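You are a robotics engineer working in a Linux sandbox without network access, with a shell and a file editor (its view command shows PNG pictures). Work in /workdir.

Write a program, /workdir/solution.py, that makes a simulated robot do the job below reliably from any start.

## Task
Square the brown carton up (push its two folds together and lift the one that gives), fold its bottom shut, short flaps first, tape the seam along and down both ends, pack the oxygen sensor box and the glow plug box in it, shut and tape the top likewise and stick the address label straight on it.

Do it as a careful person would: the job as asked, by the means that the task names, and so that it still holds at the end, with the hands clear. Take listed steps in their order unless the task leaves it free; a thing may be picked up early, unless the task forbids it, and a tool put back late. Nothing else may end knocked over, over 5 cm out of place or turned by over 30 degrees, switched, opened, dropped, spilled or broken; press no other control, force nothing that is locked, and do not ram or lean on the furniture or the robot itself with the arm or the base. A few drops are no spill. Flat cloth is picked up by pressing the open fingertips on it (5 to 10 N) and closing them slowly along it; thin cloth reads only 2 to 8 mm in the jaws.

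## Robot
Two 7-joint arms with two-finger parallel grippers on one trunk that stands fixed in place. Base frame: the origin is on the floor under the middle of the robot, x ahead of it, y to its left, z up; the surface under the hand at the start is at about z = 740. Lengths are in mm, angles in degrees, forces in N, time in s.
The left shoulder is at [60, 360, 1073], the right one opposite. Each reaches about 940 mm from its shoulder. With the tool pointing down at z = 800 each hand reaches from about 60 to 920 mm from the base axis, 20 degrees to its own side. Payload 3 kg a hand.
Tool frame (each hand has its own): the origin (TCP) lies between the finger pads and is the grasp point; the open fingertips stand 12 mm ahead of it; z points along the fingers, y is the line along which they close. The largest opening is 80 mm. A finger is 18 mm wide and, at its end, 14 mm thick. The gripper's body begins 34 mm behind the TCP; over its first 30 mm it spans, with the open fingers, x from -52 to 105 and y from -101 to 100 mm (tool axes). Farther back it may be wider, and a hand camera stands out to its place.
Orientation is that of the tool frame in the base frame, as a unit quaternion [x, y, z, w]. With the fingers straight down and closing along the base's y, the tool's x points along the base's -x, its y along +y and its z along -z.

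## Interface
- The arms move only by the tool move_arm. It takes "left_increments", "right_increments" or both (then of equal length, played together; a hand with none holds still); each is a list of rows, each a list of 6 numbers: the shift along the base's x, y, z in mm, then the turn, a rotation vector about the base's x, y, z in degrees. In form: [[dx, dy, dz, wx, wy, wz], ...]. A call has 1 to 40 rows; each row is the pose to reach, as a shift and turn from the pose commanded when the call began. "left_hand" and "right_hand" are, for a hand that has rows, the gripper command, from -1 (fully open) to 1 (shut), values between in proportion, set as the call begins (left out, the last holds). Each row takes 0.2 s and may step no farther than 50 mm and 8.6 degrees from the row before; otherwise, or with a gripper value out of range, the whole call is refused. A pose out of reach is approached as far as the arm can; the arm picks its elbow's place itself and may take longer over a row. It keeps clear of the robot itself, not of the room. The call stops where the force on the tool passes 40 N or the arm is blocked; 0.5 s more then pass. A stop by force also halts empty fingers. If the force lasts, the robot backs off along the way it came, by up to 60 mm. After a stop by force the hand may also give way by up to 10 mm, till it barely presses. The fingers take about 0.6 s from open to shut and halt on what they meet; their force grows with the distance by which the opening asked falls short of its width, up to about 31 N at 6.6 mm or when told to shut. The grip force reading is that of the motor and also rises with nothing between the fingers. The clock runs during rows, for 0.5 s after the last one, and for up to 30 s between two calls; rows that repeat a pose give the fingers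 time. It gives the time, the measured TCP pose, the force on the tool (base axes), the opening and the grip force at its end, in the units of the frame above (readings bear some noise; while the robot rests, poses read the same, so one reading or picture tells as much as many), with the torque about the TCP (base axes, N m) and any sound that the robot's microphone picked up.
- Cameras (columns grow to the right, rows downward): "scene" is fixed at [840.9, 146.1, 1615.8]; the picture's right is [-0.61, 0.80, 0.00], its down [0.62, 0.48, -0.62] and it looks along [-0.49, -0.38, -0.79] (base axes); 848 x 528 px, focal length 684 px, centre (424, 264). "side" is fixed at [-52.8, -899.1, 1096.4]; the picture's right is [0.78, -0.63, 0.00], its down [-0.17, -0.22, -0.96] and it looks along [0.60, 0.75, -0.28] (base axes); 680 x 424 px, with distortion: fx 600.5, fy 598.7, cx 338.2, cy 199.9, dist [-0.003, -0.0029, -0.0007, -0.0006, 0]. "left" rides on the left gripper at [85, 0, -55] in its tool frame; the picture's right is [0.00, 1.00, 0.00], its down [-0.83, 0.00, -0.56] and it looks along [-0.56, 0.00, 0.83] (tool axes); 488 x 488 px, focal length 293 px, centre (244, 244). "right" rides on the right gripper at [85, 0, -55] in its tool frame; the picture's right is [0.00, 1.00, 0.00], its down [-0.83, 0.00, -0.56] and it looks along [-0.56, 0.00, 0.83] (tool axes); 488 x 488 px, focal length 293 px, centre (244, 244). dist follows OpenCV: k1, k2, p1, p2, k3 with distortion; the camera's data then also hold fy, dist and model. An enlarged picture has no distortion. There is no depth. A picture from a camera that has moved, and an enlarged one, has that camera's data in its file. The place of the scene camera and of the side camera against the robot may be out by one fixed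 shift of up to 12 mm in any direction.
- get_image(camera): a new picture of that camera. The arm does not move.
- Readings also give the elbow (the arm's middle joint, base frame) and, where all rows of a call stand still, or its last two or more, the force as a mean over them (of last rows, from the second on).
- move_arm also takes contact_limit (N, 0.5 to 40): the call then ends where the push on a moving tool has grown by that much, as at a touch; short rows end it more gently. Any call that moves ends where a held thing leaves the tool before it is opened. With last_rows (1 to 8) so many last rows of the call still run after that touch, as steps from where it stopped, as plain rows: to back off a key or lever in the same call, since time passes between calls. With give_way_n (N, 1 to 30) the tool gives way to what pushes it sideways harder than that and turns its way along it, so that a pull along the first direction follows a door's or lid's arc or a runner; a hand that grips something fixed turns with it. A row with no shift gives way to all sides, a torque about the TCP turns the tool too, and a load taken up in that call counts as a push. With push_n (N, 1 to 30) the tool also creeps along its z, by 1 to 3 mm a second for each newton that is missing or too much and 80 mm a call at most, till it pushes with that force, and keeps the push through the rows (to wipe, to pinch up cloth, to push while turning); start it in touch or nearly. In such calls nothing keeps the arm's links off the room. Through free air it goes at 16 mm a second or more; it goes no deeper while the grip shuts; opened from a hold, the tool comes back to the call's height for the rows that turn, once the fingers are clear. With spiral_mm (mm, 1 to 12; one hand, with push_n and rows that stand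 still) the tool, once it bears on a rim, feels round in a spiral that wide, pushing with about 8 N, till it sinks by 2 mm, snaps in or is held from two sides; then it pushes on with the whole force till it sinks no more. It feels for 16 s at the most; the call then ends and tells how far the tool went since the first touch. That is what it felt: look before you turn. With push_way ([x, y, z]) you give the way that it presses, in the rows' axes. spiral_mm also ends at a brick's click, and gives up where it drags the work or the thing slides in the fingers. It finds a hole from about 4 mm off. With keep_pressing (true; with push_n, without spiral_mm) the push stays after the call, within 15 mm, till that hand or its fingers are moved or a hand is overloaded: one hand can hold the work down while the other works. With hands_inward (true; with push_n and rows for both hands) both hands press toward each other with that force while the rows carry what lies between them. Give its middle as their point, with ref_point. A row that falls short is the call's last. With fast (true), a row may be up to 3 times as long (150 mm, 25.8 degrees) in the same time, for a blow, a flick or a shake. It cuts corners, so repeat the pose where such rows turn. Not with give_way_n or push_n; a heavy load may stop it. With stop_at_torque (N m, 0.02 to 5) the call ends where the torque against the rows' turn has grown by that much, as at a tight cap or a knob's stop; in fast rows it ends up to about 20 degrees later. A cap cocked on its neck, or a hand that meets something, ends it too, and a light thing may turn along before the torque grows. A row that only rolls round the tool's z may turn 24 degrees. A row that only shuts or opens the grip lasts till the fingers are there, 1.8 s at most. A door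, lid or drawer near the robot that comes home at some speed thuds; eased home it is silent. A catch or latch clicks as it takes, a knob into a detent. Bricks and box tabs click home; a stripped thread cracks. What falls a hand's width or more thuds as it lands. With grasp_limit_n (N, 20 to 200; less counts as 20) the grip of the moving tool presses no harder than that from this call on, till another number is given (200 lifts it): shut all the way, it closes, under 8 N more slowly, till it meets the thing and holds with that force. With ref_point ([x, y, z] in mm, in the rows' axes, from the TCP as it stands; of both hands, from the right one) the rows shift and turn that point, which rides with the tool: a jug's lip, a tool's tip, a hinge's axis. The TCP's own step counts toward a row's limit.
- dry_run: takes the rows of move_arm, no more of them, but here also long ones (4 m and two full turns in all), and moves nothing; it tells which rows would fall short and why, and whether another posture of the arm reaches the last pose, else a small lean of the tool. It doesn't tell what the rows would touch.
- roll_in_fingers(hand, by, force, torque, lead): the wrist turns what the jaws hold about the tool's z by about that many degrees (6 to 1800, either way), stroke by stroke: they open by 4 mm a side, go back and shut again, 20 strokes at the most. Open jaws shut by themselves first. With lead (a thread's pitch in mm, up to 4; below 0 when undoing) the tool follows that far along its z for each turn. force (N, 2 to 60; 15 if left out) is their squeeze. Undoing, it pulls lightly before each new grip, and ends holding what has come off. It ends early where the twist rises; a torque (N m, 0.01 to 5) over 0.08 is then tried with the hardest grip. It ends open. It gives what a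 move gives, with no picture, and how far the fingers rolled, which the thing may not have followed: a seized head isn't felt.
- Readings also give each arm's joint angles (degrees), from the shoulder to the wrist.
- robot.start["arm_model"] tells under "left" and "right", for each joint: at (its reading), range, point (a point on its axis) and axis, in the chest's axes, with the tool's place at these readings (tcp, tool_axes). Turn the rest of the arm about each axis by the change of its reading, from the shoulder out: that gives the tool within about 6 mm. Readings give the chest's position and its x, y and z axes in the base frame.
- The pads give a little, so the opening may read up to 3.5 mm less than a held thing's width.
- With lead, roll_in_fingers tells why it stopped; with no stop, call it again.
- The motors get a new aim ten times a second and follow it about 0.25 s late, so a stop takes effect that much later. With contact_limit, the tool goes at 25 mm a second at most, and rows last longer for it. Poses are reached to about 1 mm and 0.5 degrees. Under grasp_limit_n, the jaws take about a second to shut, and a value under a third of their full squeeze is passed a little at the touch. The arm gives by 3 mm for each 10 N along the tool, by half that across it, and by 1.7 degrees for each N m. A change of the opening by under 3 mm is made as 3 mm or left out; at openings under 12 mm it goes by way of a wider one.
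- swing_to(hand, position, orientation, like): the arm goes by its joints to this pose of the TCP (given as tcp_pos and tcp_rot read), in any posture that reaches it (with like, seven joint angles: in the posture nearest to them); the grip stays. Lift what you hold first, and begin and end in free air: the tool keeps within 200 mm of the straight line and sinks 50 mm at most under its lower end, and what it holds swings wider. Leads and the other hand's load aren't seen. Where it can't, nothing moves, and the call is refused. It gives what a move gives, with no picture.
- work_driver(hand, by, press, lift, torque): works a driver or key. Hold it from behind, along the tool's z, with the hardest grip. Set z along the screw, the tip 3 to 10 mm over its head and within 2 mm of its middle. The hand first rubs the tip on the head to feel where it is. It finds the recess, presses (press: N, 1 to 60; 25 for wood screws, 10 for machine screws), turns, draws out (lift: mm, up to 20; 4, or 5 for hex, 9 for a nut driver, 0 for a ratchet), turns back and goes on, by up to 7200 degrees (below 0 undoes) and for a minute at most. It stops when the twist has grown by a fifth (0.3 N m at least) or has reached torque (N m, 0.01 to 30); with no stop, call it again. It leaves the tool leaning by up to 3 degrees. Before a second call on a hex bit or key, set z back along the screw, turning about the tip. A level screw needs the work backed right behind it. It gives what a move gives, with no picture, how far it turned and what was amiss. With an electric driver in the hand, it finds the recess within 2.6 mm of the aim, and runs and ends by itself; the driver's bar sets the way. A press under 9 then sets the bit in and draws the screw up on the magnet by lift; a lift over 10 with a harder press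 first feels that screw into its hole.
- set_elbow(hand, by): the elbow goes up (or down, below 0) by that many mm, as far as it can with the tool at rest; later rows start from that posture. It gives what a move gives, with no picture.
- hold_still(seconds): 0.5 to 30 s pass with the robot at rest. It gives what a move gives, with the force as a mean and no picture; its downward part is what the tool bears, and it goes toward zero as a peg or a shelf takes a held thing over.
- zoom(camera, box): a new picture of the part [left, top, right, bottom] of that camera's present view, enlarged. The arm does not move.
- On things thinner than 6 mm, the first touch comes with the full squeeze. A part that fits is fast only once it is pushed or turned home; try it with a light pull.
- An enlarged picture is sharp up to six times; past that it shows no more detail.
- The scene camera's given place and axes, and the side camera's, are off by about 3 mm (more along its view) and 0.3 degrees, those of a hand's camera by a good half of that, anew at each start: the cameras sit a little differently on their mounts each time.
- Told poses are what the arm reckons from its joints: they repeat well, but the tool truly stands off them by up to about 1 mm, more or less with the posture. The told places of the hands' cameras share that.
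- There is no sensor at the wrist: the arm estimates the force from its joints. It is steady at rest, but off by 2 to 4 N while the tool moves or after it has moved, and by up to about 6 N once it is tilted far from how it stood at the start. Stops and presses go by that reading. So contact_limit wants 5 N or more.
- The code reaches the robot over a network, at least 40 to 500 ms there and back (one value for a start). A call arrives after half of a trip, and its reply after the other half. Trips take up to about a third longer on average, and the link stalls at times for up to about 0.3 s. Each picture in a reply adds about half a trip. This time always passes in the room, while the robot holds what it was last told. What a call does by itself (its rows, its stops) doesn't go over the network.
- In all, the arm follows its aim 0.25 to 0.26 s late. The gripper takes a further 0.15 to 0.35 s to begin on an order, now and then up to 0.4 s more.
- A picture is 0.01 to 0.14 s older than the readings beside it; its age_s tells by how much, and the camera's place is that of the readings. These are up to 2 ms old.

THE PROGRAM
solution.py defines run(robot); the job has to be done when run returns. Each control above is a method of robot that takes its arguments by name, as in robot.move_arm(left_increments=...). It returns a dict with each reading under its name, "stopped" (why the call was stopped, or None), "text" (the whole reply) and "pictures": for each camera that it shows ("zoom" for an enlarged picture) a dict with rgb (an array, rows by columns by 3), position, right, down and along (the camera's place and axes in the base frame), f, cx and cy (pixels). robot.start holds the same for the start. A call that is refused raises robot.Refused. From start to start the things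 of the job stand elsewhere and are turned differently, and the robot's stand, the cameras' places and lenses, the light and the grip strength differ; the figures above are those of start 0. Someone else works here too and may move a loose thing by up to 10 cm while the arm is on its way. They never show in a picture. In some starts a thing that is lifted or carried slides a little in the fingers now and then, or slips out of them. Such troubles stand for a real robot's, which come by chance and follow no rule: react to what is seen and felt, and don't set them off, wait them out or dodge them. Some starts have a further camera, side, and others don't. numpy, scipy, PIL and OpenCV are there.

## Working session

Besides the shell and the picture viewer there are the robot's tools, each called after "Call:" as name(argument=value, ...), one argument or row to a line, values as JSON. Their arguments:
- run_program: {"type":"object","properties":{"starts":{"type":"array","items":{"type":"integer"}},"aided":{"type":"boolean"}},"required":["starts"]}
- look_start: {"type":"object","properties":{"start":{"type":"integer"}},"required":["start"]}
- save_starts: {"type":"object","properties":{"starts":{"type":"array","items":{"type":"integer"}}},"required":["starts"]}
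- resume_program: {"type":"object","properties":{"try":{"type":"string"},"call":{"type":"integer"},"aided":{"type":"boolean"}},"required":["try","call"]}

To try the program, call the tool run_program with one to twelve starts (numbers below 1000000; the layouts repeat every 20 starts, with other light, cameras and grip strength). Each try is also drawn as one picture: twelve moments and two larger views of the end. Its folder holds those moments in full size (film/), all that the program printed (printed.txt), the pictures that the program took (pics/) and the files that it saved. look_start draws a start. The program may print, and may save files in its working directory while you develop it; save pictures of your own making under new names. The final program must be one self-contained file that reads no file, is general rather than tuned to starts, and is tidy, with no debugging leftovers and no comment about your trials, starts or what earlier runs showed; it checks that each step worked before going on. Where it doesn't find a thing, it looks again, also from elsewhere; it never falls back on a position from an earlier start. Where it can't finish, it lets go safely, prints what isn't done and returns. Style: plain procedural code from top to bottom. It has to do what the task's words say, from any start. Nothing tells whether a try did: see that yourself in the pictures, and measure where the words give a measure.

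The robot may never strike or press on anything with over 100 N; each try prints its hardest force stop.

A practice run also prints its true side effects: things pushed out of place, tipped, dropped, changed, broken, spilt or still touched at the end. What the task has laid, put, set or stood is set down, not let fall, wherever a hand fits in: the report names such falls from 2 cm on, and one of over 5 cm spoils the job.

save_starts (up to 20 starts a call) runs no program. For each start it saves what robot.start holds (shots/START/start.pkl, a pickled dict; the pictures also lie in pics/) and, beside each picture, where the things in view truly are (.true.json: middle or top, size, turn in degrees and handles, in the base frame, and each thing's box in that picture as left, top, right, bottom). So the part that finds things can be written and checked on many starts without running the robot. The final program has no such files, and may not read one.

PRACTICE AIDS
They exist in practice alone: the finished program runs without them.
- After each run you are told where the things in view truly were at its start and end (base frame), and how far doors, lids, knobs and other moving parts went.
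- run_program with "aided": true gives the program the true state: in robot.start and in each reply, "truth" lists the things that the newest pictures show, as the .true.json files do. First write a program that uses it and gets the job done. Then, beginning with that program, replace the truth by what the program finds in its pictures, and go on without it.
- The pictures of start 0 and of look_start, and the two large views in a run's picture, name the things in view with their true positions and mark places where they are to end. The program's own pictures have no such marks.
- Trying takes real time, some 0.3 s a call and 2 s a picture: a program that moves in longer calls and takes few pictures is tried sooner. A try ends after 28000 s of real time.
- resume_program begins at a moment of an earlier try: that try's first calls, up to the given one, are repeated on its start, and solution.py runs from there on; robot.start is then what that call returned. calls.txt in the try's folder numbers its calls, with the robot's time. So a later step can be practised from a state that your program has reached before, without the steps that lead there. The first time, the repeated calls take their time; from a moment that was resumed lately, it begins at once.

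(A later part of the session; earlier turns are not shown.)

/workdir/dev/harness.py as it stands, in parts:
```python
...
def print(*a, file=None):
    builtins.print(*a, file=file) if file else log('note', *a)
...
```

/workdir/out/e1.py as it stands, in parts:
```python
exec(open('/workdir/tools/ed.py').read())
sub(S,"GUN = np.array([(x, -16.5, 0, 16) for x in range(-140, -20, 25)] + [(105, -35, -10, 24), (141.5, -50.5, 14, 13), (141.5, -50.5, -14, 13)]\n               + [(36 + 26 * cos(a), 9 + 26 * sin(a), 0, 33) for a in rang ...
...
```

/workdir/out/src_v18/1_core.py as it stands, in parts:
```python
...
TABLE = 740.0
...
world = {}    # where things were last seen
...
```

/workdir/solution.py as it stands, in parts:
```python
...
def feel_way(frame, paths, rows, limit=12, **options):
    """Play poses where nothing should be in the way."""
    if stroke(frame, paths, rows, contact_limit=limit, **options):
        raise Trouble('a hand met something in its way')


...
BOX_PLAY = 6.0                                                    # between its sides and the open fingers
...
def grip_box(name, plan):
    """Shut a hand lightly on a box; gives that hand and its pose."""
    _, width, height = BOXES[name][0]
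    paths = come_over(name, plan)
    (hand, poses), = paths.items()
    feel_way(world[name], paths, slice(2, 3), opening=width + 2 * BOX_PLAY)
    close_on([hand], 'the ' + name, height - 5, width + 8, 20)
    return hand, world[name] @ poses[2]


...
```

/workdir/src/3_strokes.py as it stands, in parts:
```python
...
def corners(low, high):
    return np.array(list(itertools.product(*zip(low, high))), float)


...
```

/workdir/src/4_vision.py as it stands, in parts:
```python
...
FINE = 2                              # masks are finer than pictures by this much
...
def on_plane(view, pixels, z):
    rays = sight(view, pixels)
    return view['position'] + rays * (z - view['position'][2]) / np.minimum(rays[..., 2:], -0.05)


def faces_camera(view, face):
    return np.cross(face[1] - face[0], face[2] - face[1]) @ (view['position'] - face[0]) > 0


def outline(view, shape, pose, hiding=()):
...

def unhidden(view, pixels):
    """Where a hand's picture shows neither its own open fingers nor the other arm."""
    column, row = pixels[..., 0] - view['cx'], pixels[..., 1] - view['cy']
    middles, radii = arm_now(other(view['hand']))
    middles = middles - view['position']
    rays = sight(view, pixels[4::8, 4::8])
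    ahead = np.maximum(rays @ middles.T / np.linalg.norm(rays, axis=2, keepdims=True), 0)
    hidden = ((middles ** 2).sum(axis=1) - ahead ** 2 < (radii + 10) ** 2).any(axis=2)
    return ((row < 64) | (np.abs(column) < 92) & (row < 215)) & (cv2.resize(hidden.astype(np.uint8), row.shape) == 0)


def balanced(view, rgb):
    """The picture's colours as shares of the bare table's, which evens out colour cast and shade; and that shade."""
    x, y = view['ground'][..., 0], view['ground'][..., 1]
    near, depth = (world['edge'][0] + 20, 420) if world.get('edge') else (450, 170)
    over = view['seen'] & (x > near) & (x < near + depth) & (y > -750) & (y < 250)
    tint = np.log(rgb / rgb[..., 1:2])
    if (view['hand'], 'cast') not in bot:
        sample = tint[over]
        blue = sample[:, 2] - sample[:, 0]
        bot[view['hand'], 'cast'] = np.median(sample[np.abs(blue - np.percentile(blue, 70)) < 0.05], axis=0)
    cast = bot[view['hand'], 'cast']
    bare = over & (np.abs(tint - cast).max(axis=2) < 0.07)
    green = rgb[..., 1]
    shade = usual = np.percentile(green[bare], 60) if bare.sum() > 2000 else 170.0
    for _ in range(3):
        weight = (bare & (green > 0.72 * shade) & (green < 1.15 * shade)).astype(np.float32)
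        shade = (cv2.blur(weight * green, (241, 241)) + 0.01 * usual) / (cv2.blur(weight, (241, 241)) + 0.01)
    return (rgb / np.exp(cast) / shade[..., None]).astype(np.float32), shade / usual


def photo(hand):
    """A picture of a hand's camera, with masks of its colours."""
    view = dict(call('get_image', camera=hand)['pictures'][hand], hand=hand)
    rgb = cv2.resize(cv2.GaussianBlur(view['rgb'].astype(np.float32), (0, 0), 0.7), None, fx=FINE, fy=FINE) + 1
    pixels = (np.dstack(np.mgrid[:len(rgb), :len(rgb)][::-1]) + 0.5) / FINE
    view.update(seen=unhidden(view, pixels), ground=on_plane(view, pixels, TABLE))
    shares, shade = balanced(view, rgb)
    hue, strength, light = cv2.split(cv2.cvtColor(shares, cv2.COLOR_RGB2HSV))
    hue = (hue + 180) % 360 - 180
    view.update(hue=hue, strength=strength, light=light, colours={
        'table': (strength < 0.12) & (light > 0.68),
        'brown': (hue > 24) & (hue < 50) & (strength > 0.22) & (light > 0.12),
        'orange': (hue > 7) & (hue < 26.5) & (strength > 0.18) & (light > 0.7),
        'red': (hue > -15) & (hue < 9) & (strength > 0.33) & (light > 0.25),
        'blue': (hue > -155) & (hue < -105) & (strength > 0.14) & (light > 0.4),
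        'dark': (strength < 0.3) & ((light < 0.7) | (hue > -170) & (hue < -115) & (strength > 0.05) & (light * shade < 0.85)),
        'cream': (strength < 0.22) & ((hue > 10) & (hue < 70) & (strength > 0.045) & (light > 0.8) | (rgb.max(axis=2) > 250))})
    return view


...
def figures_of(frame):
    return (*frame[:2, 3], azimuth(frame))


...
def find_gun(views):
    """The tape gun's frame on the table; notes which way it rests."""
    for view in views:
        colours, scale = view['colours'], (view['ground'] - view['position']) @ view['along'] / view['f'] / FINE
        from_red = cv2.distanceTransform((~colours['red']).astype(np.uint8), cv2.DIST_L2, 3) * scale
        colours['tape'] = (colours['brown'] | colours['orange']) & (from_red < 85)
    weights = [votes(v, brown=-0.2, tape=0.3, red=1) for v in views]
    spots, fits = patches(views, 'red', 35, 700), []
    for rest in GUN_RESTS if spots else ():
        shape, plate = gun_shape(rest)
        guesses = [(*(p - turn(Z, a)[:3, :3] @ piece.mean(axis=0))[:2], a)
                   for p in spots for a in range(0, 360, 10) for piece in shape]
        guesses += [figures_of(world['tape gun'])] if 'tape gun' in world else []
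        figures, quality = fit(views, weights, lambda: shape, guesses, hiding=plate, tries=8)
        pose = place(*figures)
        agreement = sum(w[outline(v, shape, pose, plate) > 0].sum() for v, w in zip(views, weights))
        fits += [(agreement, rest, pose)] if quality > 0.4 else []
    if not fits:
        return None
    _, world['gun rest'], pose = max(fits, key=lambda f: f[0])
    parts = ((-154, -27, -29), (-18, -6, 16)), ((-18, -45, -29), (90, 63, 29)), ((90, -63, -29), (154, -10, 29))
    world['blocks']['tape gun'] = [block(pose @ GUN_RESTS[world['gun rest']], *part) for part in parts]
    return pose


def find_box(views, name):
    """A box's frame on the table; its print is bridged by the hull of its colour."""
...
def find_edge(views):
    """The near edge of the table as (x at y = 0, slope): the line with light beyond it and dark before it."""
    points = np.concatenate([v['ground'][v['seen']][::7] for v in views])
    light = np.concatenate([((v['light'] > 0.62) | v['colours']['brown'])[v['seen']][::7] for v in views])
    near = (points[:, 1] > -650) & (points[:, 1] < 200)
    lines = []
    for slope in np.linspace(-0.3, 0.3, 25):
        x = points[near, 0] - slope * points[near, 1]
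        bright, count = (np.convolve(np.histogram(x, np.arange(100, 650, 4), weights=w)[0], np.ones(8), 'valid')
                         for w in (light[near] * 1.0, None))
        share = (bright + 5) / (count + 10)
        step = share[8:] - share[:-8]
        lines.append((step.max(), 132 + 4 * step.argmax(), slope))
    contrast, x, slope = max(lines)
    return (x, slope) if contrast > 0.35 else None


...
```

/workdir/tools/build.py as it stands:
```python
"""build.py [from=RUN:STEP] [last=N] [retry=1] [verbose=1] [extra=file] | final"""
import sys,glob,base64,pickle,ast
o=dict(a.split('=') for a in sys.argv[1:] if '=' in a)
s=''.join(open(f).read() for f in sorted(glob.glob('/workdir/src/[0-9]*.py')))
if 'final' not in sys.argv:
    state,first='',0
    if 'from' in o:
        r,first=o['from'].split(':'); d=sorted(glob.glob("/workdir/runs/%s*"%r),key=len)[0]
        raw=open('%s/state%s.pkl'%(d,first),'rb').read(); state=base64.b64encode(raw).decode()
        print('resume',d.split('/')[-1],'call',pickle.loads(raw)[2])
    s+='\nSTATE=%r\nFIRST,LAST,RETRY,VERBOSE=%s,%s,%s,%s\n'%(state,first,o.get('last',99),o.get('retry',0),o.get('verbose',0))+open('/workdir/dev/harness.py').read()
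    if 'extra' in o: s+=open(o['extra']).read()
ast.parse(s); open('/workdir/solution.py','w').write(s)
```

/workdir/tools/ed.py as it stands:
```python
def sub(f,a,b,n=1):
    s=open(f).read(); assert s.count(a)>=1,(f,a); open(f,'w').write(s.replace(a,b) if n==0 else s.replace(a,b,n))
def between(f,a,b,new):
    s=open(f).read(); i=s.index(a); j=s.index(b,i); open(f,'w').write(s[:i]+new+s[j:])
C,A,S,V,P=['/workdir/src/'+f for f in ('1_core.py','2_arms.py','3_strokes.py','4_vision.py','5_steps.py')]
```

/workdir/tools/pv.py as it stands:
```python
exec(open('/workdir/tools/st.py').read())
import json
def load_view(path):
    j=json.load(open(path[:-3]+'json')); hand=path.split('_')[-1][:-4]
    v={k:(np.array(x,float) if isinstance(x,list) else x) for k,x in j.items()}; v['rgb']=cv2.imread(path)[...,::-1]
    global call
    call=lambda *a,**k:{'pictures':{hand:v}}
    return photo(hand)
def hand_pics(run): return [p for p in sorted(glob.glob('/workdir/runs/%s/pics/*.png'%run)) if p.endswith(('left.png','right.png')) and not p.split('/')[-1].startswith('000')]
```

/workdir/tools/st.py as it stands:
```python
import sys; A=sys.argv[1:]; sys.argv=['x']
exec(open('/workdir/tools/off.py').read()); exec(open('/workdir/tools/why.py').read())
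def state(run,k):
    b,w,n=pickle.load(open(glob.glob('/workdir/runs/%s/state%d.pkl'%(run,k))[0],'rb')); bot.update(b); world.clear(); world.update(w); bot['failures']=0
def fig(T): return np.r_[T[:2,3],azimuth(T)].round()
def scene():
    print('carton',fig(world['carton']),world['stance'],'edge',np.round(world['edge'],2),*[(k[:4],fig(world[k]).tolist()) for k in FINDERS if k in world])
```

View /tmp/t.png

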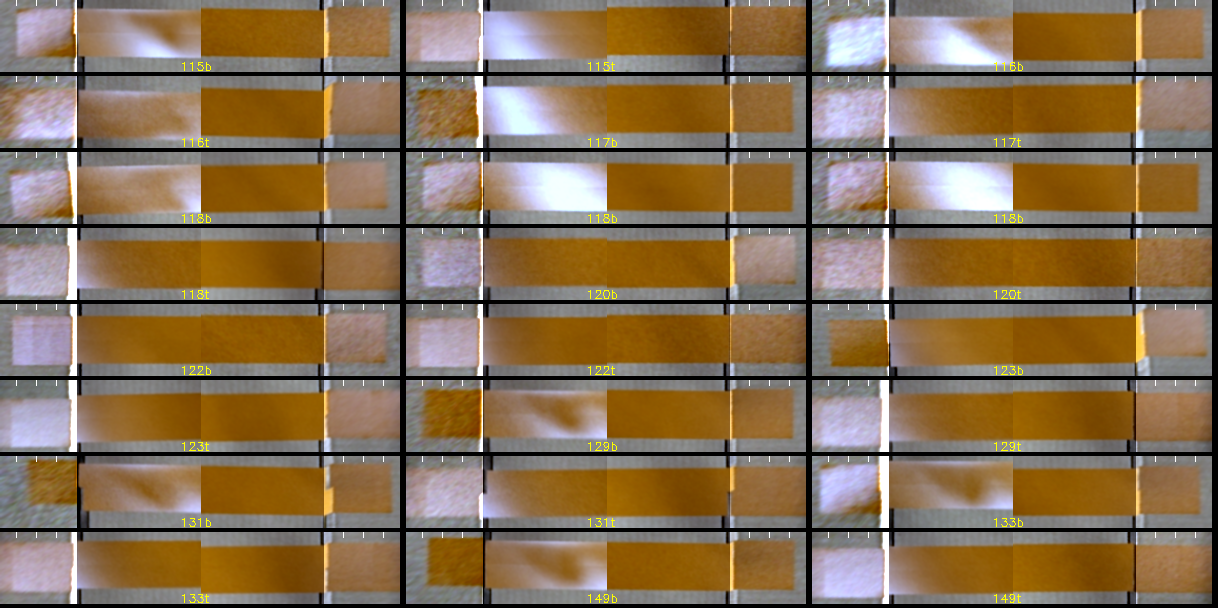

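```bash
cd /workdir && python3 - <<'E'
exec(open('/workdir/tools/ed.py').read())
sub(V,'''def faces_camera(view, face):
''','''def pixel_grid(view, fineness):
    steps = (np.arange(len(view['rgb']) * fineness, dtype=np.float32) + 0.5) / fineness
    return np.dstack(np.meshgrid(steps, steps))


def ground(view):
    """The point of the table's plane that lies behind each pixel of a mask."""
    return cv2.resize(on_plane(view, pixel_grid(view, 1), TABLE).astype(np.float32), None, fx=FINE, fy=FINE)


def faces_camera(view, face):
''')
sub(V,'''def unhidden(view, pixels):
    """Where a hand's picture shows neither its own open fingers nor the other arm."""
''','''def unhidden(view):
    """Where a hand's picture shows neither its own open fingers nor the other arm."""
    pixels = pixel_grid(view, FINE)
''')
sub(V,"    x, y = view['ground'][..., 0], view['ground'][..., 1]\n","    x, y, _ = cv2.split(ground(view))\n")
sub(V,"""    pixels = (np.dstack(np.mgrid[:len(rgb), :len(rgb)][::-1]) + 0.5) / FINE
    view.update(seen=unhidden(view, pixels), ground=on_plane(view, pixels, TABLE))
""","""    view['seen'] = unhidden(view)
""")
sub(V,"""    view.update(hue=hue, strength=strength, light=light, colours={
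""","""    view['colours'] = {
        'light': light > 0.62,
""")
sub(V,"(rgb.max(axis=2) > 250))})","(rgb.max(axis=2) > 250))}")
sub(V,"        colours, scale = view['colours'], (view['ground'] - view['position']) @ view['along'] / view['f'] / FINE\n",
      "        colours = view['colours']\n        scale = (ground(view) - np.float32(view['position'])) @ np.float32(view['along']) / view['f'] / FINE\n")
sub(V,"v['ground'][v['seen']][::7] for v","ground(v)[v['seen']][::7].copy() for v")
sub(V,"((v['light'] > 0.62) | v['colours']['brown'])","(v['colours']['light'] | v['colours']['brown'])")
E
grep -n "unhidden(\|\bground\b" src/*.py | cut -c1-140; python3 /tmp/d7.py; grep -n hold_still runs/144_start133/calls.txt | head -3; ls runs/144_start133/film
```

```text
src/4_vision.py:33:def ground(view):
src/4_vision.py:51:def unhidden(view):
src/4_vision.py:65:    x, y, _ = cv2.split(ground(view))
src/4_vision.py:87:    view['seen'] = unhidden(view)
src/4_vision.py:215:        scale = (ground(view) - np.float32(view['position'])) @ np.float32(view['along']) / view['f'] / FINE
src/4_vision.py:296:    points = np.concatenate([ground(v)[v['seen']][::7].copy() for v in views])
start peak 99 now 99
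photo peak 176 now 133
photo peak 184 now 151
photo peak 194 now 151
photo peak 205 now 198
{'rgb': (dtype('uint8'), 0), 'seen': (dtype('bool'), 0)}
edge peak 205 now 198
tape gun peak 205 now 200
feeder peak 205 now 200
leaflet peak 205 now 200
oxygen sensor box peak 205 now 200
glow plug box peak 205 now 200
carton peak 205 now 200
carton [ 485. -234.   74.] lying edge [228.   0.] ('tape', [479.0, -692.0, 17.0]) ('feed', [544.0, 12.0, 24.0]) ('leaf', [800.0, -475.0, 4.0]) ('oxyg', [314.0, -44.0, -84.0]) ('glow', [364.0, 131.0, -38.0])
[ 480. -255.  105.]
place peak 205 now 132
48:48 151.5 s hold_still
135:135 396.3 s hold_still
169:169 502.9 s hold_still
00_0s.png
01_89s.png
02_115s.png
03_172s.png
04_215s.png
05_358s.png
06_470s.png
07_649s.png
08_830s.png
09_1166s.png
10_1363s.png
11_1542s.png
```

```bash
cd /workdir && sed -n 100,140p runs/144_start133/calls.txt | tr '\n' ';'; ls runs/144_start133/pics | grep png | sed -n 20,50p | tr '\n' ' '; grep -n "^def fold_short_flaps" -A38 src/5_steps.py; grep -n "^def spread_long_flaps" -A8 src/5_steps.py
```

```text
100 285.8 s move_arm;101 287.7 s move_arm;102 290.7 s move_arm;103 295.9 s swing_to;104 302.4 s swing_to;105 303.4 s move_arm;106 305.3 s move_arm;107 305.4 s get_image;108 306.1 s get_image;109 338.4 s swing_to;110 341.8 s swing_to;111 342.6 s move_arm;112 342.8 s get_image;113 343.4 s get_image;114 345.4 s move_arm;115 347.9 s move_arm;116 350.3 s move_arm;117 351.8 s move_arm;118 353.0 s move_arm;119 357.8 s move_arm;120 360.3 s move_arm;121 361.9 s move_arm;122 364.8 s swing_to;123 367.9 s swing_to;124 368.7 s move_arm;125 368.9 s get_image;126 369.5 s get_image;127 378.0 s swing_to;128 382.3 s swing_to;129 383.1 s move_arm;130 383.2 s get_image;131 383.8 s get_image;132 385.8 s move_arm;133 390.2 s move_arm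;134 394.7 s move_arm;135 396.3 s hold_still;136 400.6 s move_arm;137 402.4 s move_arm;138 407.0 s swing_to;139 411.4 s swing_to;140 412.3 s move_arm;086_left.png 087_right.png 091_right.png 100_left.png 101_right.png 106_left.png 107_right.png 111_left.png 112_right.png 117_left.png 118_right.png 131_left.png 132_right.png 137_left.png 138_right.png 151_left.png 152_right.png 157_left.png 158_right.png 169_left.png 170_right.png 175_left.png 176_right.png 189_left.png 190_right.png 194_left.png 195_right.png 206_left.png 207_right.png 213_right.png 215_right.png 235:def fold_short_flaps(height):
236-    """Both hands must feel their flap push back."""
237-    if bot['failures']:
238-        spread_long_flaps(height)
239-    frame, paths = find_standing(height), short_flap_folding(1)
240-    approach(frame, paths)
241-    stroke(frame, paths, slice(1, 2), speed=120, opening=80)
242-    stroke(frame, paths, slice(2, 10))
243-    flat = {h: reading(h, 'force') for h in HANDS}
244-    stroke(frame, paths, slice(10, 15), speed=20)
245-    pushes = [(flat[h] - reading(h, 'force')) @ frame[:3, 0] * SIDE[h] for h in HANDS]
246-    call('hold_still', seconds=1 + 3 * bot['failures'])
247-    stroke(frame, paths, slice(15, -1), speed=30)
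248-    stroke(frame, paths, slice(-1, None), speed=150)
249-    if min(pushes) < 3:
250-        raise Trouble('a finger missed its short flap')
251-    find_standing(height)
252-    note_carton(world['carton'], world['stance'], 90, 90, *world['figures'][2:])
253-
254-
255-def fold_long_flaps(height):
256-    """Bring the carton to where it can be taped, and fold."""
257-    if bot['failures']:
258-        fold_short_flaps(height)
259-    goal = taping_place(height, pinching(), long_flap_folding())
260-    if apart(goal, world['carton']) > 1:
261-        carry(goal, height, False)
262-    frame, paths = find_standing(height), long_flap_folding()
263-    approach(frame, paths)
264-    stroke(frame, paths, slice(1, 2), speed=120, opening=80)
265-    feel_way(frame, paths, slice(2, 9), 18)
266-    stroke(frame, paths, slice(9, 11), speed=20)
267-    call('hold_still', seconds=6)
268-    stroke(frame, paths, slice(11, -1), speed=30)
269-    stroke(frame, paths, slice(-1, None), speed=150)
270-    note_flaps(90, 50)
271-
272-
273-def come_over(name, plan):
227:def spread_long_flaps(height, *further):
228-    """Bring the carton to where the short flaps can be folded, and bend the long ones out of the hands' way."""
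229-    if bot['failures']:
230-        find_standing(height)
231-    strokes = [short_flap_folding(1), pinching(True), *further]
232-    carry(best_place(np.arange(40, 76, 5), strokes, pinching(), rim_points(HALF), rim_points(HALF), height), height, True)
233-
234-
235-def fold_short_flaps(height):
```

```bash
cd /workdir && awk '{d=$2-p;p=$2; if($4=="hold_still") printf "%s %s %.1f; ",$1,$2,d}' runs/144_start133/calls.txt; echo;  awk '{d=$2-p;p=$2; if($4=="hold_still") printf "%s %s %.1f; ",$1,$2,d}' runs/144_start118/calls.txt
```

```text
48 151.5 10.7; 135 396.3 1.6; 169 502.9 6.6; 327 927.7 2.1; 403 1119.0 1.6; 437 1221.3 6.6; 564 1533.6 2.9; 
48 139.4 10.7; 133 378.6 1.6; 167 479.4 6.8; 216 615.8 2.1; 271 737.7 13.8; 314 841.0 13.1; 515 1371.6 1.7; 549 1470.2 6.7; 676 1774.2 2.9; 
```

```bash
cd /workdir && sed -n 292,335p runs/144_start133/calls.txt | tr '\n' ';'; python3 - <<'E'
import cv2,numpy as np,glob
r='/workdir/runs/144_start133/'
C=[l.split() for l in open(r+'calls.txt')]; G=[int(c[0]) for c in C if c[3]=='get_image']
P=[p for p in sorted(glob.glob(r+'pics/*.png')) if not p.split('/')[-1].startswith('000')]
k=max(i for i,g in enumerate(G) if g<327); S=list(range(k-3,k+1))+[k+1,k+5]
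ims=[]
for i in S:
    im=cv2.imread(P[i]); cv2.putText(im,'%d %s'%(G[i],P[i][-9:]),(10,25),0,0.8,(0,0,255),2); ims.append(im)
cv2.imwrite('/tmp/a.png',np.vstack([np.hstack(ims[:3]),np.hstack(ims[3:])]))
E
grep -n "^def carry" -A17 src/5_steps.py; grep -n "^def pinching" -A12 src/3_strokes.py
```

```text
292 832.9 s swing_to;293 833.7 s move_arm;294 833.8 s get_image;295 834.5 s get_image;296 836.5 s swing_to;297 838.0 s swing_to;298 839.0 s move_arm;299 839.1 s get_image;300 839.8 s get_image;301 874.3 s swing_to;302 876.5 s swing_to;303 877.4 s move_arm;304 877.6 s get_image;305 878.3 s get_image;306 880.2 s move_arm;307 882.7 s move_arm;308 885.1 s move_arm;309 886.6 s move_arm;310 889.6 s move_arm;311 894.7 s move_arm;312 897.0 s move_arm;313 898.8 s move_arm;314 901.2 s swing_to;315 903.6 s swing_to;316 904.5 s move_arm;317 904.6 s get_image;318 905.2 s get_image;319 910.6 s swing_to;320 911.4 s move_arm;321 912.9 s move_arm;322 913.7 s move_arm;323 913.9 s get_image;324 921.8 s move_arm;325 921.9 s get_image;326 925.6 s move_arm;327 927.7 s hold_still;328 929.6 s move_arm;329 931.0 s move_arm;330 934.7 s move_arm;331 937.6 s swing_to;332 939.5 s swing_to;333 940.3 s move_arm;334 940.5 s get_image;335 941.1 s get_image;209:def carry(end, height, spread):
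210-    """Carry the open carton by its long flaps to a place."""
211-    *bent, skew = world['figures'][2:]
212-
213-    def lay_out(option):
214-        return carrying(raised(world['carton'], height), raised(end, height), *option, spread, skew if abs(skew) > 2 else 0, bent)
215-    paths = lay_out(easiest(list(itertools.product((1, -1), (85, 62, 100, -85))), lay_out))
216-    approach(np.eye(4), paths)
217-    stroke(np.eye(4), paths, slice(1, 2), speed=120, opening=80)
218-    feel_way(np.eye(4), paths, slice(2, 3))
219-    close_on(HANDS, 'a flap', 1.5, 8)
220-    stroke(np.eye(4), paths, slice(3, 6), speed=60, swivel=20)
221-    stroke(np.eye(4), paths, slice(6, -1), speed=25, swivel=15)
222-    note_carton(end, world['stance'], *world['figures'])
223-    jaws(HANDS, 80)
224-    stroke(np.eye(4), paths, slice(-1, None), speed=120)
225-
226-
154:def pinching(spread=False):
155-    return carrying(np.eye(4), np.eye(4), 1, 80, spread)
156-
157-
158-def flap_point(hinge, outward, angle, radius):
159-    """A point on the outer face of a flap that is folded in by an angle."""
160-    return hinge + (Z * cos(angle) - outward * sin(angle)) * radius + (outward * cos(angle) + Z * sin(angle)) * BOARD / 2
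161-
162-
163-def short_flap_folding(camera):
164-    """One finger of each open hand takes a short flap far past flat, so that it springs back to flat."""
165-    def poses(angle, radius, up=0):
166-        reach = 40 + (PAD if angle <= 90 else 0)
```

View /tmp/a.png

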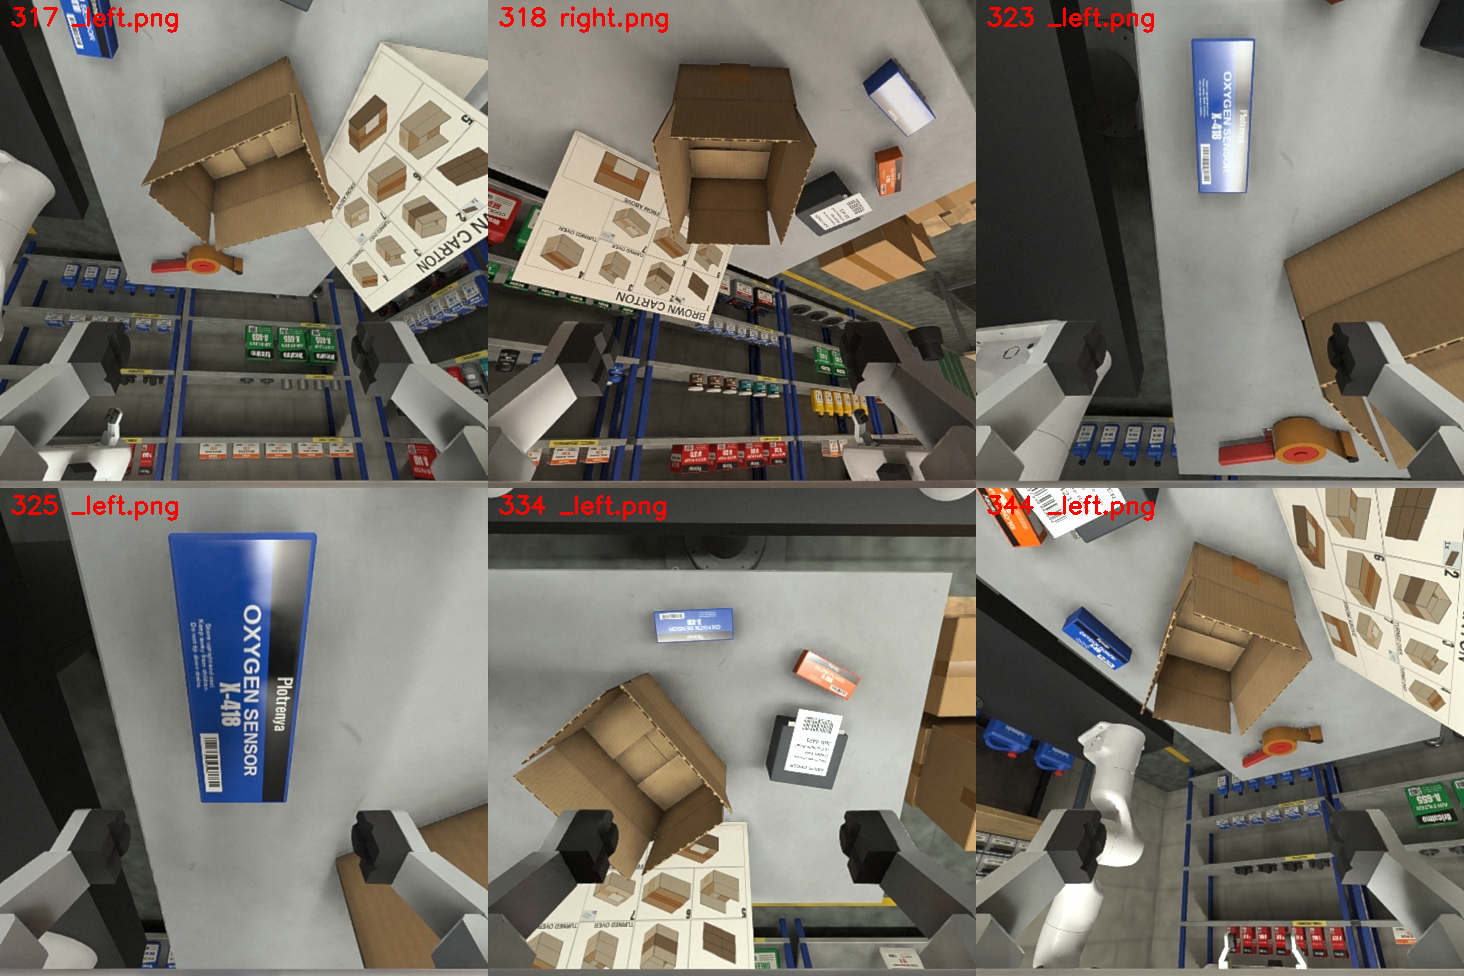

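```bash
cd /workdir && grep -n "^BOX_PLAY" src/*.py; cat > /tmp/d8.py <<'E'
exec(open('/workdir/tools/pv.py').read())
run='144_start133'; P=hand_pics(run); r='/workdir/runs/%s/'%run
G=[int(c[0]) for c in map(str.split,open(r+'calls.txt')) if c[3]=='get_image']
world.clear(); world.update(blocks={}, packed={}, strips={})
first=[load_view(p) for p in P[:4]]; world['edge']=find_edge(first); name='oxygen sensor box'
print(np.round(figures_of(find_box(first,name)),1)); ims=[]
for g,p in zip(G,P):
    if 322<g<362 and p.endswith('left.png'):
        v=load_view(p); f=find_box([v],name)
        if f is None or v['position'][2]>1150: continue
        print(g,v['position'],np.round(figures_of(f),1))
        im=cv2.resize(v['rgb'][...,::-1],None,fx=2,fy=2); 
        for m,c in ((outline(v,[corners((-65,-25,0),(65,25,40))],f),(0,0,255)),(v['colours']['box'].astype(np.uint8),(0,255,0))):
            cv2.drawContours(im,cv2.findContours(m,0,1)[0],-1,c,1)
        ims.append(im[:700,300:700])
cv2.imwrite('/tmp/a.png',np.hstack(ims[:4]))
E
python3 /tmp/d8.py; sed -n 336,362p runs/144_start133/calls.txt | tr '\n' ';'; grep -n "^def move(" -A42 src/1_core.py
```

```text
src/3_strokes.py:27:BOX_PLAY = 6.0                                                    # between its sides and the open fingers
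[307.3  43.1 -89. ]
323 [ 304.9  106.9 1056.2] [309.4  47.7 -87.8]
325 [307.5 111.2 896.5] [309.3  47.  -87.8]
350 [ 314.7   23.2 1056.5] [318.8 -36.2 -87.5]
352 [316.1  27.6 896.1] [319.  -36.6 -87.3]
336 943.2 s swing_to;337 945.3 s swing_to;338 946.9 s move_arm;339 947.0 s get_image;340 947.7 s get_image;341 967.4 s swing_to;342 969.9 s swing_to;343 970.8 s move_arm;344 971.0 s get_image;345 971.5 s get_image;346 976.8 s swing_to;347 977.7 s move_arm;348 979.1 s move_arm;349 980.0 s move_arm;350 980.1 s get_image;351 987.9 s move_arm;352 988.1 s get_image;353 992.1 s move_arm;354 994.2 s move_arm;355 995.7 s move_arm;356 998.8 s move_arm;357 1001.3 s swing_to;358 1002.1 s move_arm;359 1011.4 s move_arm;360 1013.7 s move_arm;361 1015.5 s move_arm;362 1017.4 s move_arm;121:def move(paths, speed=50.0, swivel=25.0, opening=None, **options):
122-    """Take the hands through their poses together, at no more than speed mm/s and swivel degrees/s."""
123-    hands = list(paths)
124-    keys = np.stack([[bot[h], *np.reshape(paths[h], (-1, 4, 4))] for h in hands], axis=1)
125-    rows = filled(keys, speed / 5, swivel / 5)[1:]
126-    size = min(40, int(850 / swivel))
127-    for first in range(0, len(rows), size):
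128-        part = np.array(rows[first:first + size])
129-        for i, h in enumerate(hands):
130-            shifts = part[:, i, :3, 3] - bot[h][:3, 3]
131-            options[h + '_increments'] = np.hstack([shifts, twist(bot[h], part[:, i])]).round(3).tolist()
132-            if opening is not None:
133-                options[h + '_hand'] = 1 - opening / 40
134-        reply = call('move_arm', **options)
135-        short = 'out of reach' in reply['text']
136-        for i, h in enumerate(hands):
137-            bot[h] = measured(h) if reply['stopped'] or short or 'push_n' in options else part[-1, i]
138-            if 'push_n' in options and not reply['stopped']:
139-                bot[h][:3, 3] += np.array(options.get('push_way', bot[h][:3, 2])) * options['push_n'] * GIVE
140-        if reply['stopped'] and 'as much as was asked' in reply['stopped']:
141-            return True
142-        if reply['stopped'] or short:
143-            raise Trouble(reply['stopped'] or 'a pose was out of reach')
144-    return False
145-
146-
147-def stroke(frame, paths, rows=slice(None), **options):
148-    """Play some of the poses of a stroke that is laid out in a frame."""
149-    return move({h: frame @ np.array(p)[rows] for h, p in paths.items()}, **options)
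150-
151-
152-def feel_way(frame, paths, rows, limit=12, **options):
153-    """Play poses where nothing should be in the way."""
154-    if stroke(frame, paths, rows, contact_limit=limit, **options):
155-        raise Trouble('a hand met something in its way')
156-
157-
158-def nudge(hands, way, **options):
159-    return move({h: shift(way) @ bot[h] for h in hands}, **options)
160-
161-
162-def jaws(hands, opening, **options):
163-    move({h: [bot[h]] * 4 for h in hands}, opening=opening, **options)
```

View /tmp/a.png

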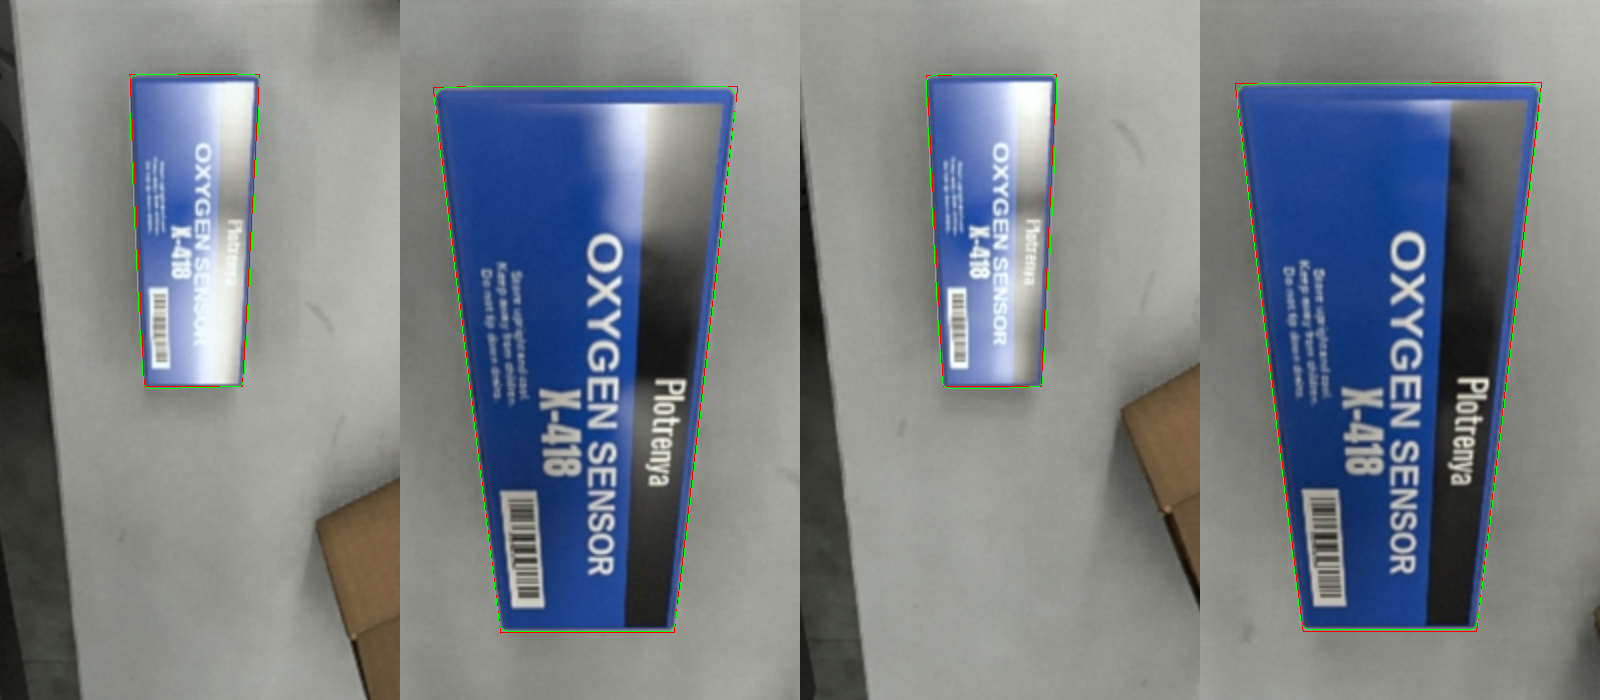

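```bash
cd /workdir && python3 - <<'E'
exec(open('/workdir/tools/ed.py').read())
sub(P,"    feel_way(world[name], paths, slice(2, 3), opening=width + 2 * BOX_PLAY)","    feel_way(world[name], paths, slice(2, 3), speed=15, opening=width + 2 * BOX_PLAY)")
E
python3 tools/build.py final && cp solution.py final_v22.py; awk 'length>130' solution.py | wc -l; diff final_v21.py final_v22.py | grep '^>' ; python3 - <<'E'
import ast,re
s=open('/workdir/solution.py').read(); t=ast.parse(s)
names=[n.name for n in t.body if isinstance(n,(ast.FunctionDef,ast.ClassDef))]+[x.id for n in t.body if isinstance(n,ast.Assign) for g in n.targets for x in ast.walk(g) if isinstance(x,ast.Name)]
print('unused',[n for n in names if len(re.findall(r'\b%s\b'%n,s))<2],'dups',{n for n in names if names.count(n)>1})
print([l for l in s.split('\n') if re.search(r'truth|open\(|pickle|imwrite|sleep|start \d|trial',l)])
E
ps aux --sort=-rss | head -4 | cut -c1-150
```

```text
0
> def pixel_grid(view, fineness):
>     steps = (np.arange(len(view['rgb']) * fineness, dtype=np.float32) + 0.5) / fineness
>     return np.dstack(np.meshgrid(steps, steps))
> 
> 
> def ground(view):
>     """The point of the table's plane that lies behind each pixel of a mask."""
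>     return cv2.resize(on_plane(view, pixel_grid(view, 1), TABLE).astype(np.float32), None, fx=FINE, fy=FINE)
> 
> 
> def unhidden(view):
>     pixels = pixel_grid(view, FINE)
>     x, y, _ = cv2.split(ground(view))
>     view['seen'] = unhidden(view)
>     view['colours'] = {
>         'light': light > 0.62,
>         'cream': (strength < 0.22) & ((hue > 10) & (hue < 70) & (strength > 0.045) & (light > 0.8) | (rgb.max(axis=2) > 250))}
>         colours = view['colours']
>         scale = (ground(view) - np.float32(view['position'])) @ np.float32(view['along']) / view['f'] / FINE
>     points = np.concatenate([ground(v)[v['seen']][::7].copy() for v in views])
>     light = np.concatenate([(v['colours']['light'] | v['colours']['brown'])[v['seen']][::7] for v in views])
>     feel_way(world[name], paths, slice(2, 3), speed=15, opening=width + 2 * BOX_PLAY)
unused ['run'] dups set()
[]
USER       PID %CPU %MEM    VSZ   RSS TTY      STAT START   TIME COMMAND
root         1  0.5  0.3  66472 13712 ?        S<Ll Jan03   6:33 /process_api --firecracker-init --addr 0.0.0.0:2024 --max-ws-buffer-size 32768 --bloc
agent    13775  0.0  0.1   7112  4232 ?        R    00:42   0:00 ps aux --sort=-rss
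```

Call:
run_program(
  starts=[121,124,125,126,127,128,130,132,139,151,154,169],
)

```text
start 121: the program ran to its end; ended at 1486 s after 537 calls; force stops 0; side effects: none; picture: runs/145_start121/film.png
truly, at the start (base frame, mm): brown carton middle [440.0, -226.0, 742.0], turned -86.0 degrees; oxygen sensor box middle [401.0, 20.0, 760.0], turned 117.0 degrees; brown carton inside top [395.0, -229.0, 828.0], turned -86.0 degrees; glow plug box middle [454.0, 201.0, 757.0], turned 45.0 degrees; address label middle [590.0, 38.0, 815.0], turned -65.0 degrees; label feeder middle [613.0, 49.0, 777.0], turned -65.0 degrees; brown carton back top flap middle [544.0, -390.0, 752.0], turned to 0.0 degrees (shut 90.0, open 0.0); brown carton right top flap middle [542.0, -425.0, 745.0], turned to -0.0 degrees (shut 90.0, open 0.0); brown carton back wall middle [450.0, -395.0, 752.0], turned to 178.0 degrees (shut 90.0, open 0.0); brown carton right wall middle [453.0, -431.0, 745.0], turned to 2.0 degrees (shut 90.0, open 0.0); brown carton back bottom flap middle [357.0, -401.0, 752.0], turned to 0.0 degrees (shut 90.0, open 0.0); brown carton right bottom flap middle [363.0, -436.0, 745.0], turned to -0.0 degrees (shut 90.0, open 0.0); red tape gun middle [535.0, -638.0, 769.0], turned -9.0 degrees; brown carton front top flap middle [533.0, -220.0, 742.0], turned to 0.0 degrees (shut 90.0, open 0.0); brown carton left top flap middle [527.0, -185.0, 749.0], turned to 0.0 degrees (shut 90.0, open 0.0); brown carton left wall middle [437.0, -191.0, 749.0], turned to 2.0 degrees (shut 90.0, open 0.0)
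truly, at the end (base frame, mm): brown carton middle [523.0, -123.0, 792.0], turned 33.0 degrees; oxygen sensor box middle [579.0, -200.0, 764.0], turned 124.0 degrees; brown carton inside top [570.0, -196.0, 748.0], turned 33.0 degrees; glow plug box middle [577.0, -200.0, 801.0], turned -57.0 degrees; address label middle [591.0, -227.0, 845.0], turned -56.0 degrees
truly, parts that move: brown carton back top flap turns from 90 (shut) to 0 (open) degrees: 0 at the start, -11.7 to 90.7 on the way, 90.6 at the end; brown carton right top flap turns from 90 (shut) to 0 (open) degrees: -0 at the start, -0.2 to 172 on the way, 97.7 at the end; brown carton back wall turns from 90 (shut) to 0 (open) degrees: 178 at the start, 45 to 178 on the way, 90.8 at the end; brown carton right wall turns from 90 (shut) to 0 (open) degrees: 2 at the start, 2 to 135 on the way, 89.2 at the end; brown carton back bottom flap turns from 90 (shut) to 0 (open) degrees: 0 at the start, -11.8 to 90.7 on the way, 90.1 at the end; brown carton right bottom flap turns from 90 (shut) to 0 (open) degrees: -0 at the start, -0 to 172 on the way, 93.7 at the end; brown carton front top flap turns from 90 (shut) to 0 (open) degrees: 0 at the start, -11.6 to 90.6 on the way, 90.6 at the end; brown carton left top flap turns from 90 (shut) to 0 (open) degrees: 0 at the start, 0 to 172 on the way, 97.5 at the end
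solution.py:943: RuntimeWarning: overflow encountered in multiply
  from_red = cv2.distanceTransform((~colours['red']).astype(np.uint8), cv2.DIST_L2, 3) * scale
the label lies 0 degrees off straight
the carton is packed, taped and labelled

start 124: the program ran to its end; ended at 1559 s after 511 calls; force stops 0; side effects: none; picture: runs/145_start124/film.png
truly, at the start (base frame, mm): brown carton middle [370.0, -165.0, 742.0], turned -90.0 degrees; oxygen sensor box middle [310.0, 40.0, 760.0], turned -2.0 degrees; brown carton inside top [325.0, -165.0, 828.0], turned -90.0 degrees; glow plug box middle [283.0, 150.0, 757.0], turned -118.0 degrees; address label middle [485.0, 90.0, 815.0], turned -90.0 degrees; label feeder middle [511.0, 90.0, 777.0], turned -90.0 degrees; leaflet middle [769.0, -250.0, 873.0], turned -90.0 degrees; brown carton back top flap middle [464.0, -335.0, 752.0], turned to 0.0 degrees (shut 90.0, open 0.0); brown carton right top flap middle [460.0, -370.0, 745.0], turned to -0.0 degrees (shut 90.0, open 0.0); brown carton front top flap middle [464.0, -165.0, 742.0], turned to 0.0 degrees (shut 90.0, open 0.0); brown carton left top flap middle [460.0, -130.0, 749.0], turned to 0.0 degrees (shut 90.0, open 0.0); brown carton back wall middle [370.0, -335.0, 752.0], turned to 178.0 degrees (shut 90.0, open 0.0); brown carton right wall middle [370.0, -370.0, 745.0], turned to 2.0 degrees (shut 90.0, open 0.0); brown carton left wall middle [370.0, -130.0, 749.0], turned to 2.0 degrees (shut 90.0, open 0.0); brown carton back bottom flap middle [276.0, -335.0, 752.0], turned to 0.0 degrees (shut 90.0, open 0.0); brown carton right bottom flap middle [280.0, -370.0, 745.0], turned to -0.0 degrees (shut 90.0,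 open 0.0)
truly, at the end (base frame, mm): brown carton middle [459.0, -206.0, 792.0], turned 30.0 degrees; oxygen sensor box middle [509.0, -290.0, 764.0], turned -59.0 degrees; brown carton inside top [503.0, -281.0, 748.0], turned 30.0 degrees; glow plug box middle [502.0, -274.0, 801.0], turned -59.0 degrees; address label middle [526.0, -320.0, 845.0], turned -60.0 degrees; brown carton back top flap middle [526.0, -318.0, 843.0], turned to 90.6 degrees (shut 90.0, open 0.0); brown carton left top flap middle [435.0, -320.0, 834.0], turned to 97.4 degrees (shut 90.0, open 0.0); brown carton back wall middle [548.0, -355.0, 792.0], turned to 90.8 degrees (shut 90.0, open 0.0); red tape gun middle [386.0, -585.0, 769.0], turned 11.0 degrees
truly, parts that move: brown carton back top flap turns from 90 (shut) to 0 (open) degrees: 0 at the start, -12 to 90.6 on the way, 90.6 at the end; brown carton right top flap turns from 90 (shut) to 0 (open) degrees: -0 at the start, -0 to 171.6 on the way, 97.9 at the end; brown carton front top flap turns from 90 (shut) to 0 (open) degrees: 0 at the start, -12.1 to 90.6 on the way, 90.6 at the end; brown carton left top flap turns from 90 (shut) to 0 (open) degrees: 0 at the start, 0 to 170.9 on the way, 97.4 at the end; brown carton back wall turns from 90 (shut) to 0 (open) degrees: 178 at the start, 45 to 178 on the way, 90.8 at the end; brown carton right wall turns from 90 (shut) to 0 (open) degrees: 2 at the start, 2 to 135 on the way, 89.2 at the end; brown carton left wall turns from 90 (shut) to 0 (open) degrees: 2 at the start, 2 to 135 on the way, 89.2 at the end; brown carton back bottom flap turns from 90 (shut) to 0 (open) degrees: 0 at the start, -11.9 to 90.7 on the way, 90.1 at the end
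the label lies 0 degrees off straight
the carton is packed, taped and labelled

start 125: the program ran to its end; ended at 1539 s after 577 calls; force stops 0; side effects: none; picture: runs/145_start125/film.png
truly, at the start (base frame, mm): brown carton middle [447.0, -182.0, 742.0], turned -97.0 degrees; oxygen sensor box middle [285.0, 34.0, 760.0], turned 179.0 degrees; brown carton inside top [402.0, -176.0, 828.0], turned -97.0 degrees; glow plug box middle [319.0, 108.0, 757.0], turned -166.0 degrees; address label middle [485.0, 40.0, 815.0], turned -90.0 degrees; brown carton back wall middle [425.0, -350.0, 752.0], turned to 178.0 degrees (shut 90.0, open 0.0); brown carton back top flap middle [519.0, -362.0, 752.0], turned to 0.0 degrees (shut 90.0, open 0.0); brown carton right wall middle [421.0, -385.0, 745.0], turned to 2.0 degrees (shut 90.0, open 0.0); brown carton right top flap middle [510.0, -396.0, 745.0], turned to -0.0 degrees (shut 90.0, open 0.0); brown carton front top flap middle [540.0, -193.0, 742.0], turned to 0.0 degrees (shut 90.0, open 0.0); brown carton left wall middle [451.0, -147.0, 749.0], turned to 2.0 degrees (shut 90.0, open 0.0); label feeder middle [511.0, 40.0, 777.0], turned -90.0 degrees; brown carton left top flap middle [540.0, -158.0, 749.0], turned to 0.0 degrees (shut 90.0, open 0.0); brown carton back bottom flap middle [332.0, -338.0, 752.0], turned to 0.0 degrees (shut 90.0, open 0.0); brown carton right bottom flap middle [332.0, -374.0, 745.0], turned to -0.0 degrees (shut 90.0, open 0.0); brown carton front bottom flap middle [354.0, -170.0, 742.0], turned to 0.0 degrees (shut 90.0, open 0.0)
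truly, at the end (base frame, mm): brown carton middle [457.0, -207.0, 792.0], turned 31.0 degrees; oxygen sensor box middle [502.0, -275.0, 764.0], turned -58.0 degrees; brown carton inside top [502.0, -281.0, 748.0], turned 31.0 degrees; glow plug box middle [502.0, -273.0, 801.0], turned -59.0 degrees; address label middle [521.0, -315.0, 845.0], turned -59.0 degrees; brown carton back top flap middle [523.0, -319.0, 843.0], turned to 90.6 degrees (shut 90.0, open 0.0); brown carton left top flap middle [433.0, -322.0, 834.0], turned to 97.0 degrees (shut 90.0, open 0.0); brown carton back wall middle [545.0, -356.0, 792.0], turned to 89.5 degrees (shut 90.0, open 0.0)
truly, parts that move: brown carton back wall turns from 90 (shut) to 0 (open) degrees: 178 at the start, 45 to 178 on the way, 89.5 at the end; brown carton back top flap turns from 90 (shut) to 0 (open) degrees: 0 at the start, -11.1 to 90.6 on the way, 90.6 at the end; brown carton right wall turns from 90 (shut) to 0 (open) degrees: 2 at the start, 2 to 135 on the way, 90.5 at the end; brown carton right top flap turns from 90 (shut) to 0 (open) degrees: -0 at the start, -0.3 to 172 on the way, 97 at the end; brown carton front top flap turns from 90 (shut) to 0 (open) degrees: 0 at the start, -12.3 to 90.6 on the way, 90.6 at the end; brown carton left wall turns from 90 (shut) to 0 (open) degrees: 2 at the start, 2 to 135 on the way, 90.5 at the end; brown carton left top flap turns from 90 (shut) to 0 (open) degrees: 0 at the start, 0 to 172 on the way, 97 at the end; brown carton back bottom flap turns from 90 (shut) to 0 (open) degrees: 0 at the start, -12.3 to 90.5 on the way, 90.1 at the end
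trouble: stopped in row 8 (right hand): the held thing left the tool; the commanded pose is now the measured one
the label lies 1 degrees off straight
the carton is packed, taped and labelled

start 126: the program ran to its end; ended at 1453 s after 535 calls; force stops 0; side effects: none; picture: runs/145_start126/film.png
truly, at the start (base frame, mm): brown carton middle [399.0, -164.0, 742.0], turned -76.0 degrees; oxygen sensor box middle [438.0, 59.0, 760.0], turned 5.0 degrees; brown carton inside top [355.0, -175.0, 828.0], turned -76.0 degrees; glow plug box middle [372.0, 191.0, 757.0], turned -42.0 degrees; address label middle [502.0, 220.0, 815.0], turned -104.0 degrees; brown carton back top flap middle [531.0, -306.0, 752.0], turned to 0.0 degrees (shut 90.0, open 0.0); brown carton back wall middle [440.0, -329.0, 752.0], turned to 178.0 degrees (shut 90.0, open 0.0); brown carton right top flap middle [536.0, -341.0, 745.0], turned to -0.0 degrees (shut 90.0, open 0.0); label feeder middle [527.0, 213.0, 777.0], turned -104.0 degrees; brown carton right wall middle [448.0, -363.0, 745.0], turned to 2.0 degrees (shut 90.0, open 0.0); brown carton front top flap middle [490.0, -142.0, 742.0], turned to 0.0 degrees (shut 90.0, open 0.0); brown carton left top flap middle [477.0, -108.0, 749.0], turned to 0.0 degrees (shut 90.0, open 0.0); brown carton left wall middle [390.0, -130.0, 749.0], turned to 2.0 degrees (shut 90.0, open 0.0); brown carton back bottom flap middle [349.0, -352.0, 752.0], turned to 0.0 degrees (shut 90.0, open 0.0); brown carton right bottom flap middle [361.0, -385.0, 745.0], turned to -0.0 degrees (shut 90.0, open 0.0); brown carton front bottom flap middle [308.0, -187.0, 742.0], turned to 0.0 degrees (shut 90.0,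 open 0.0)
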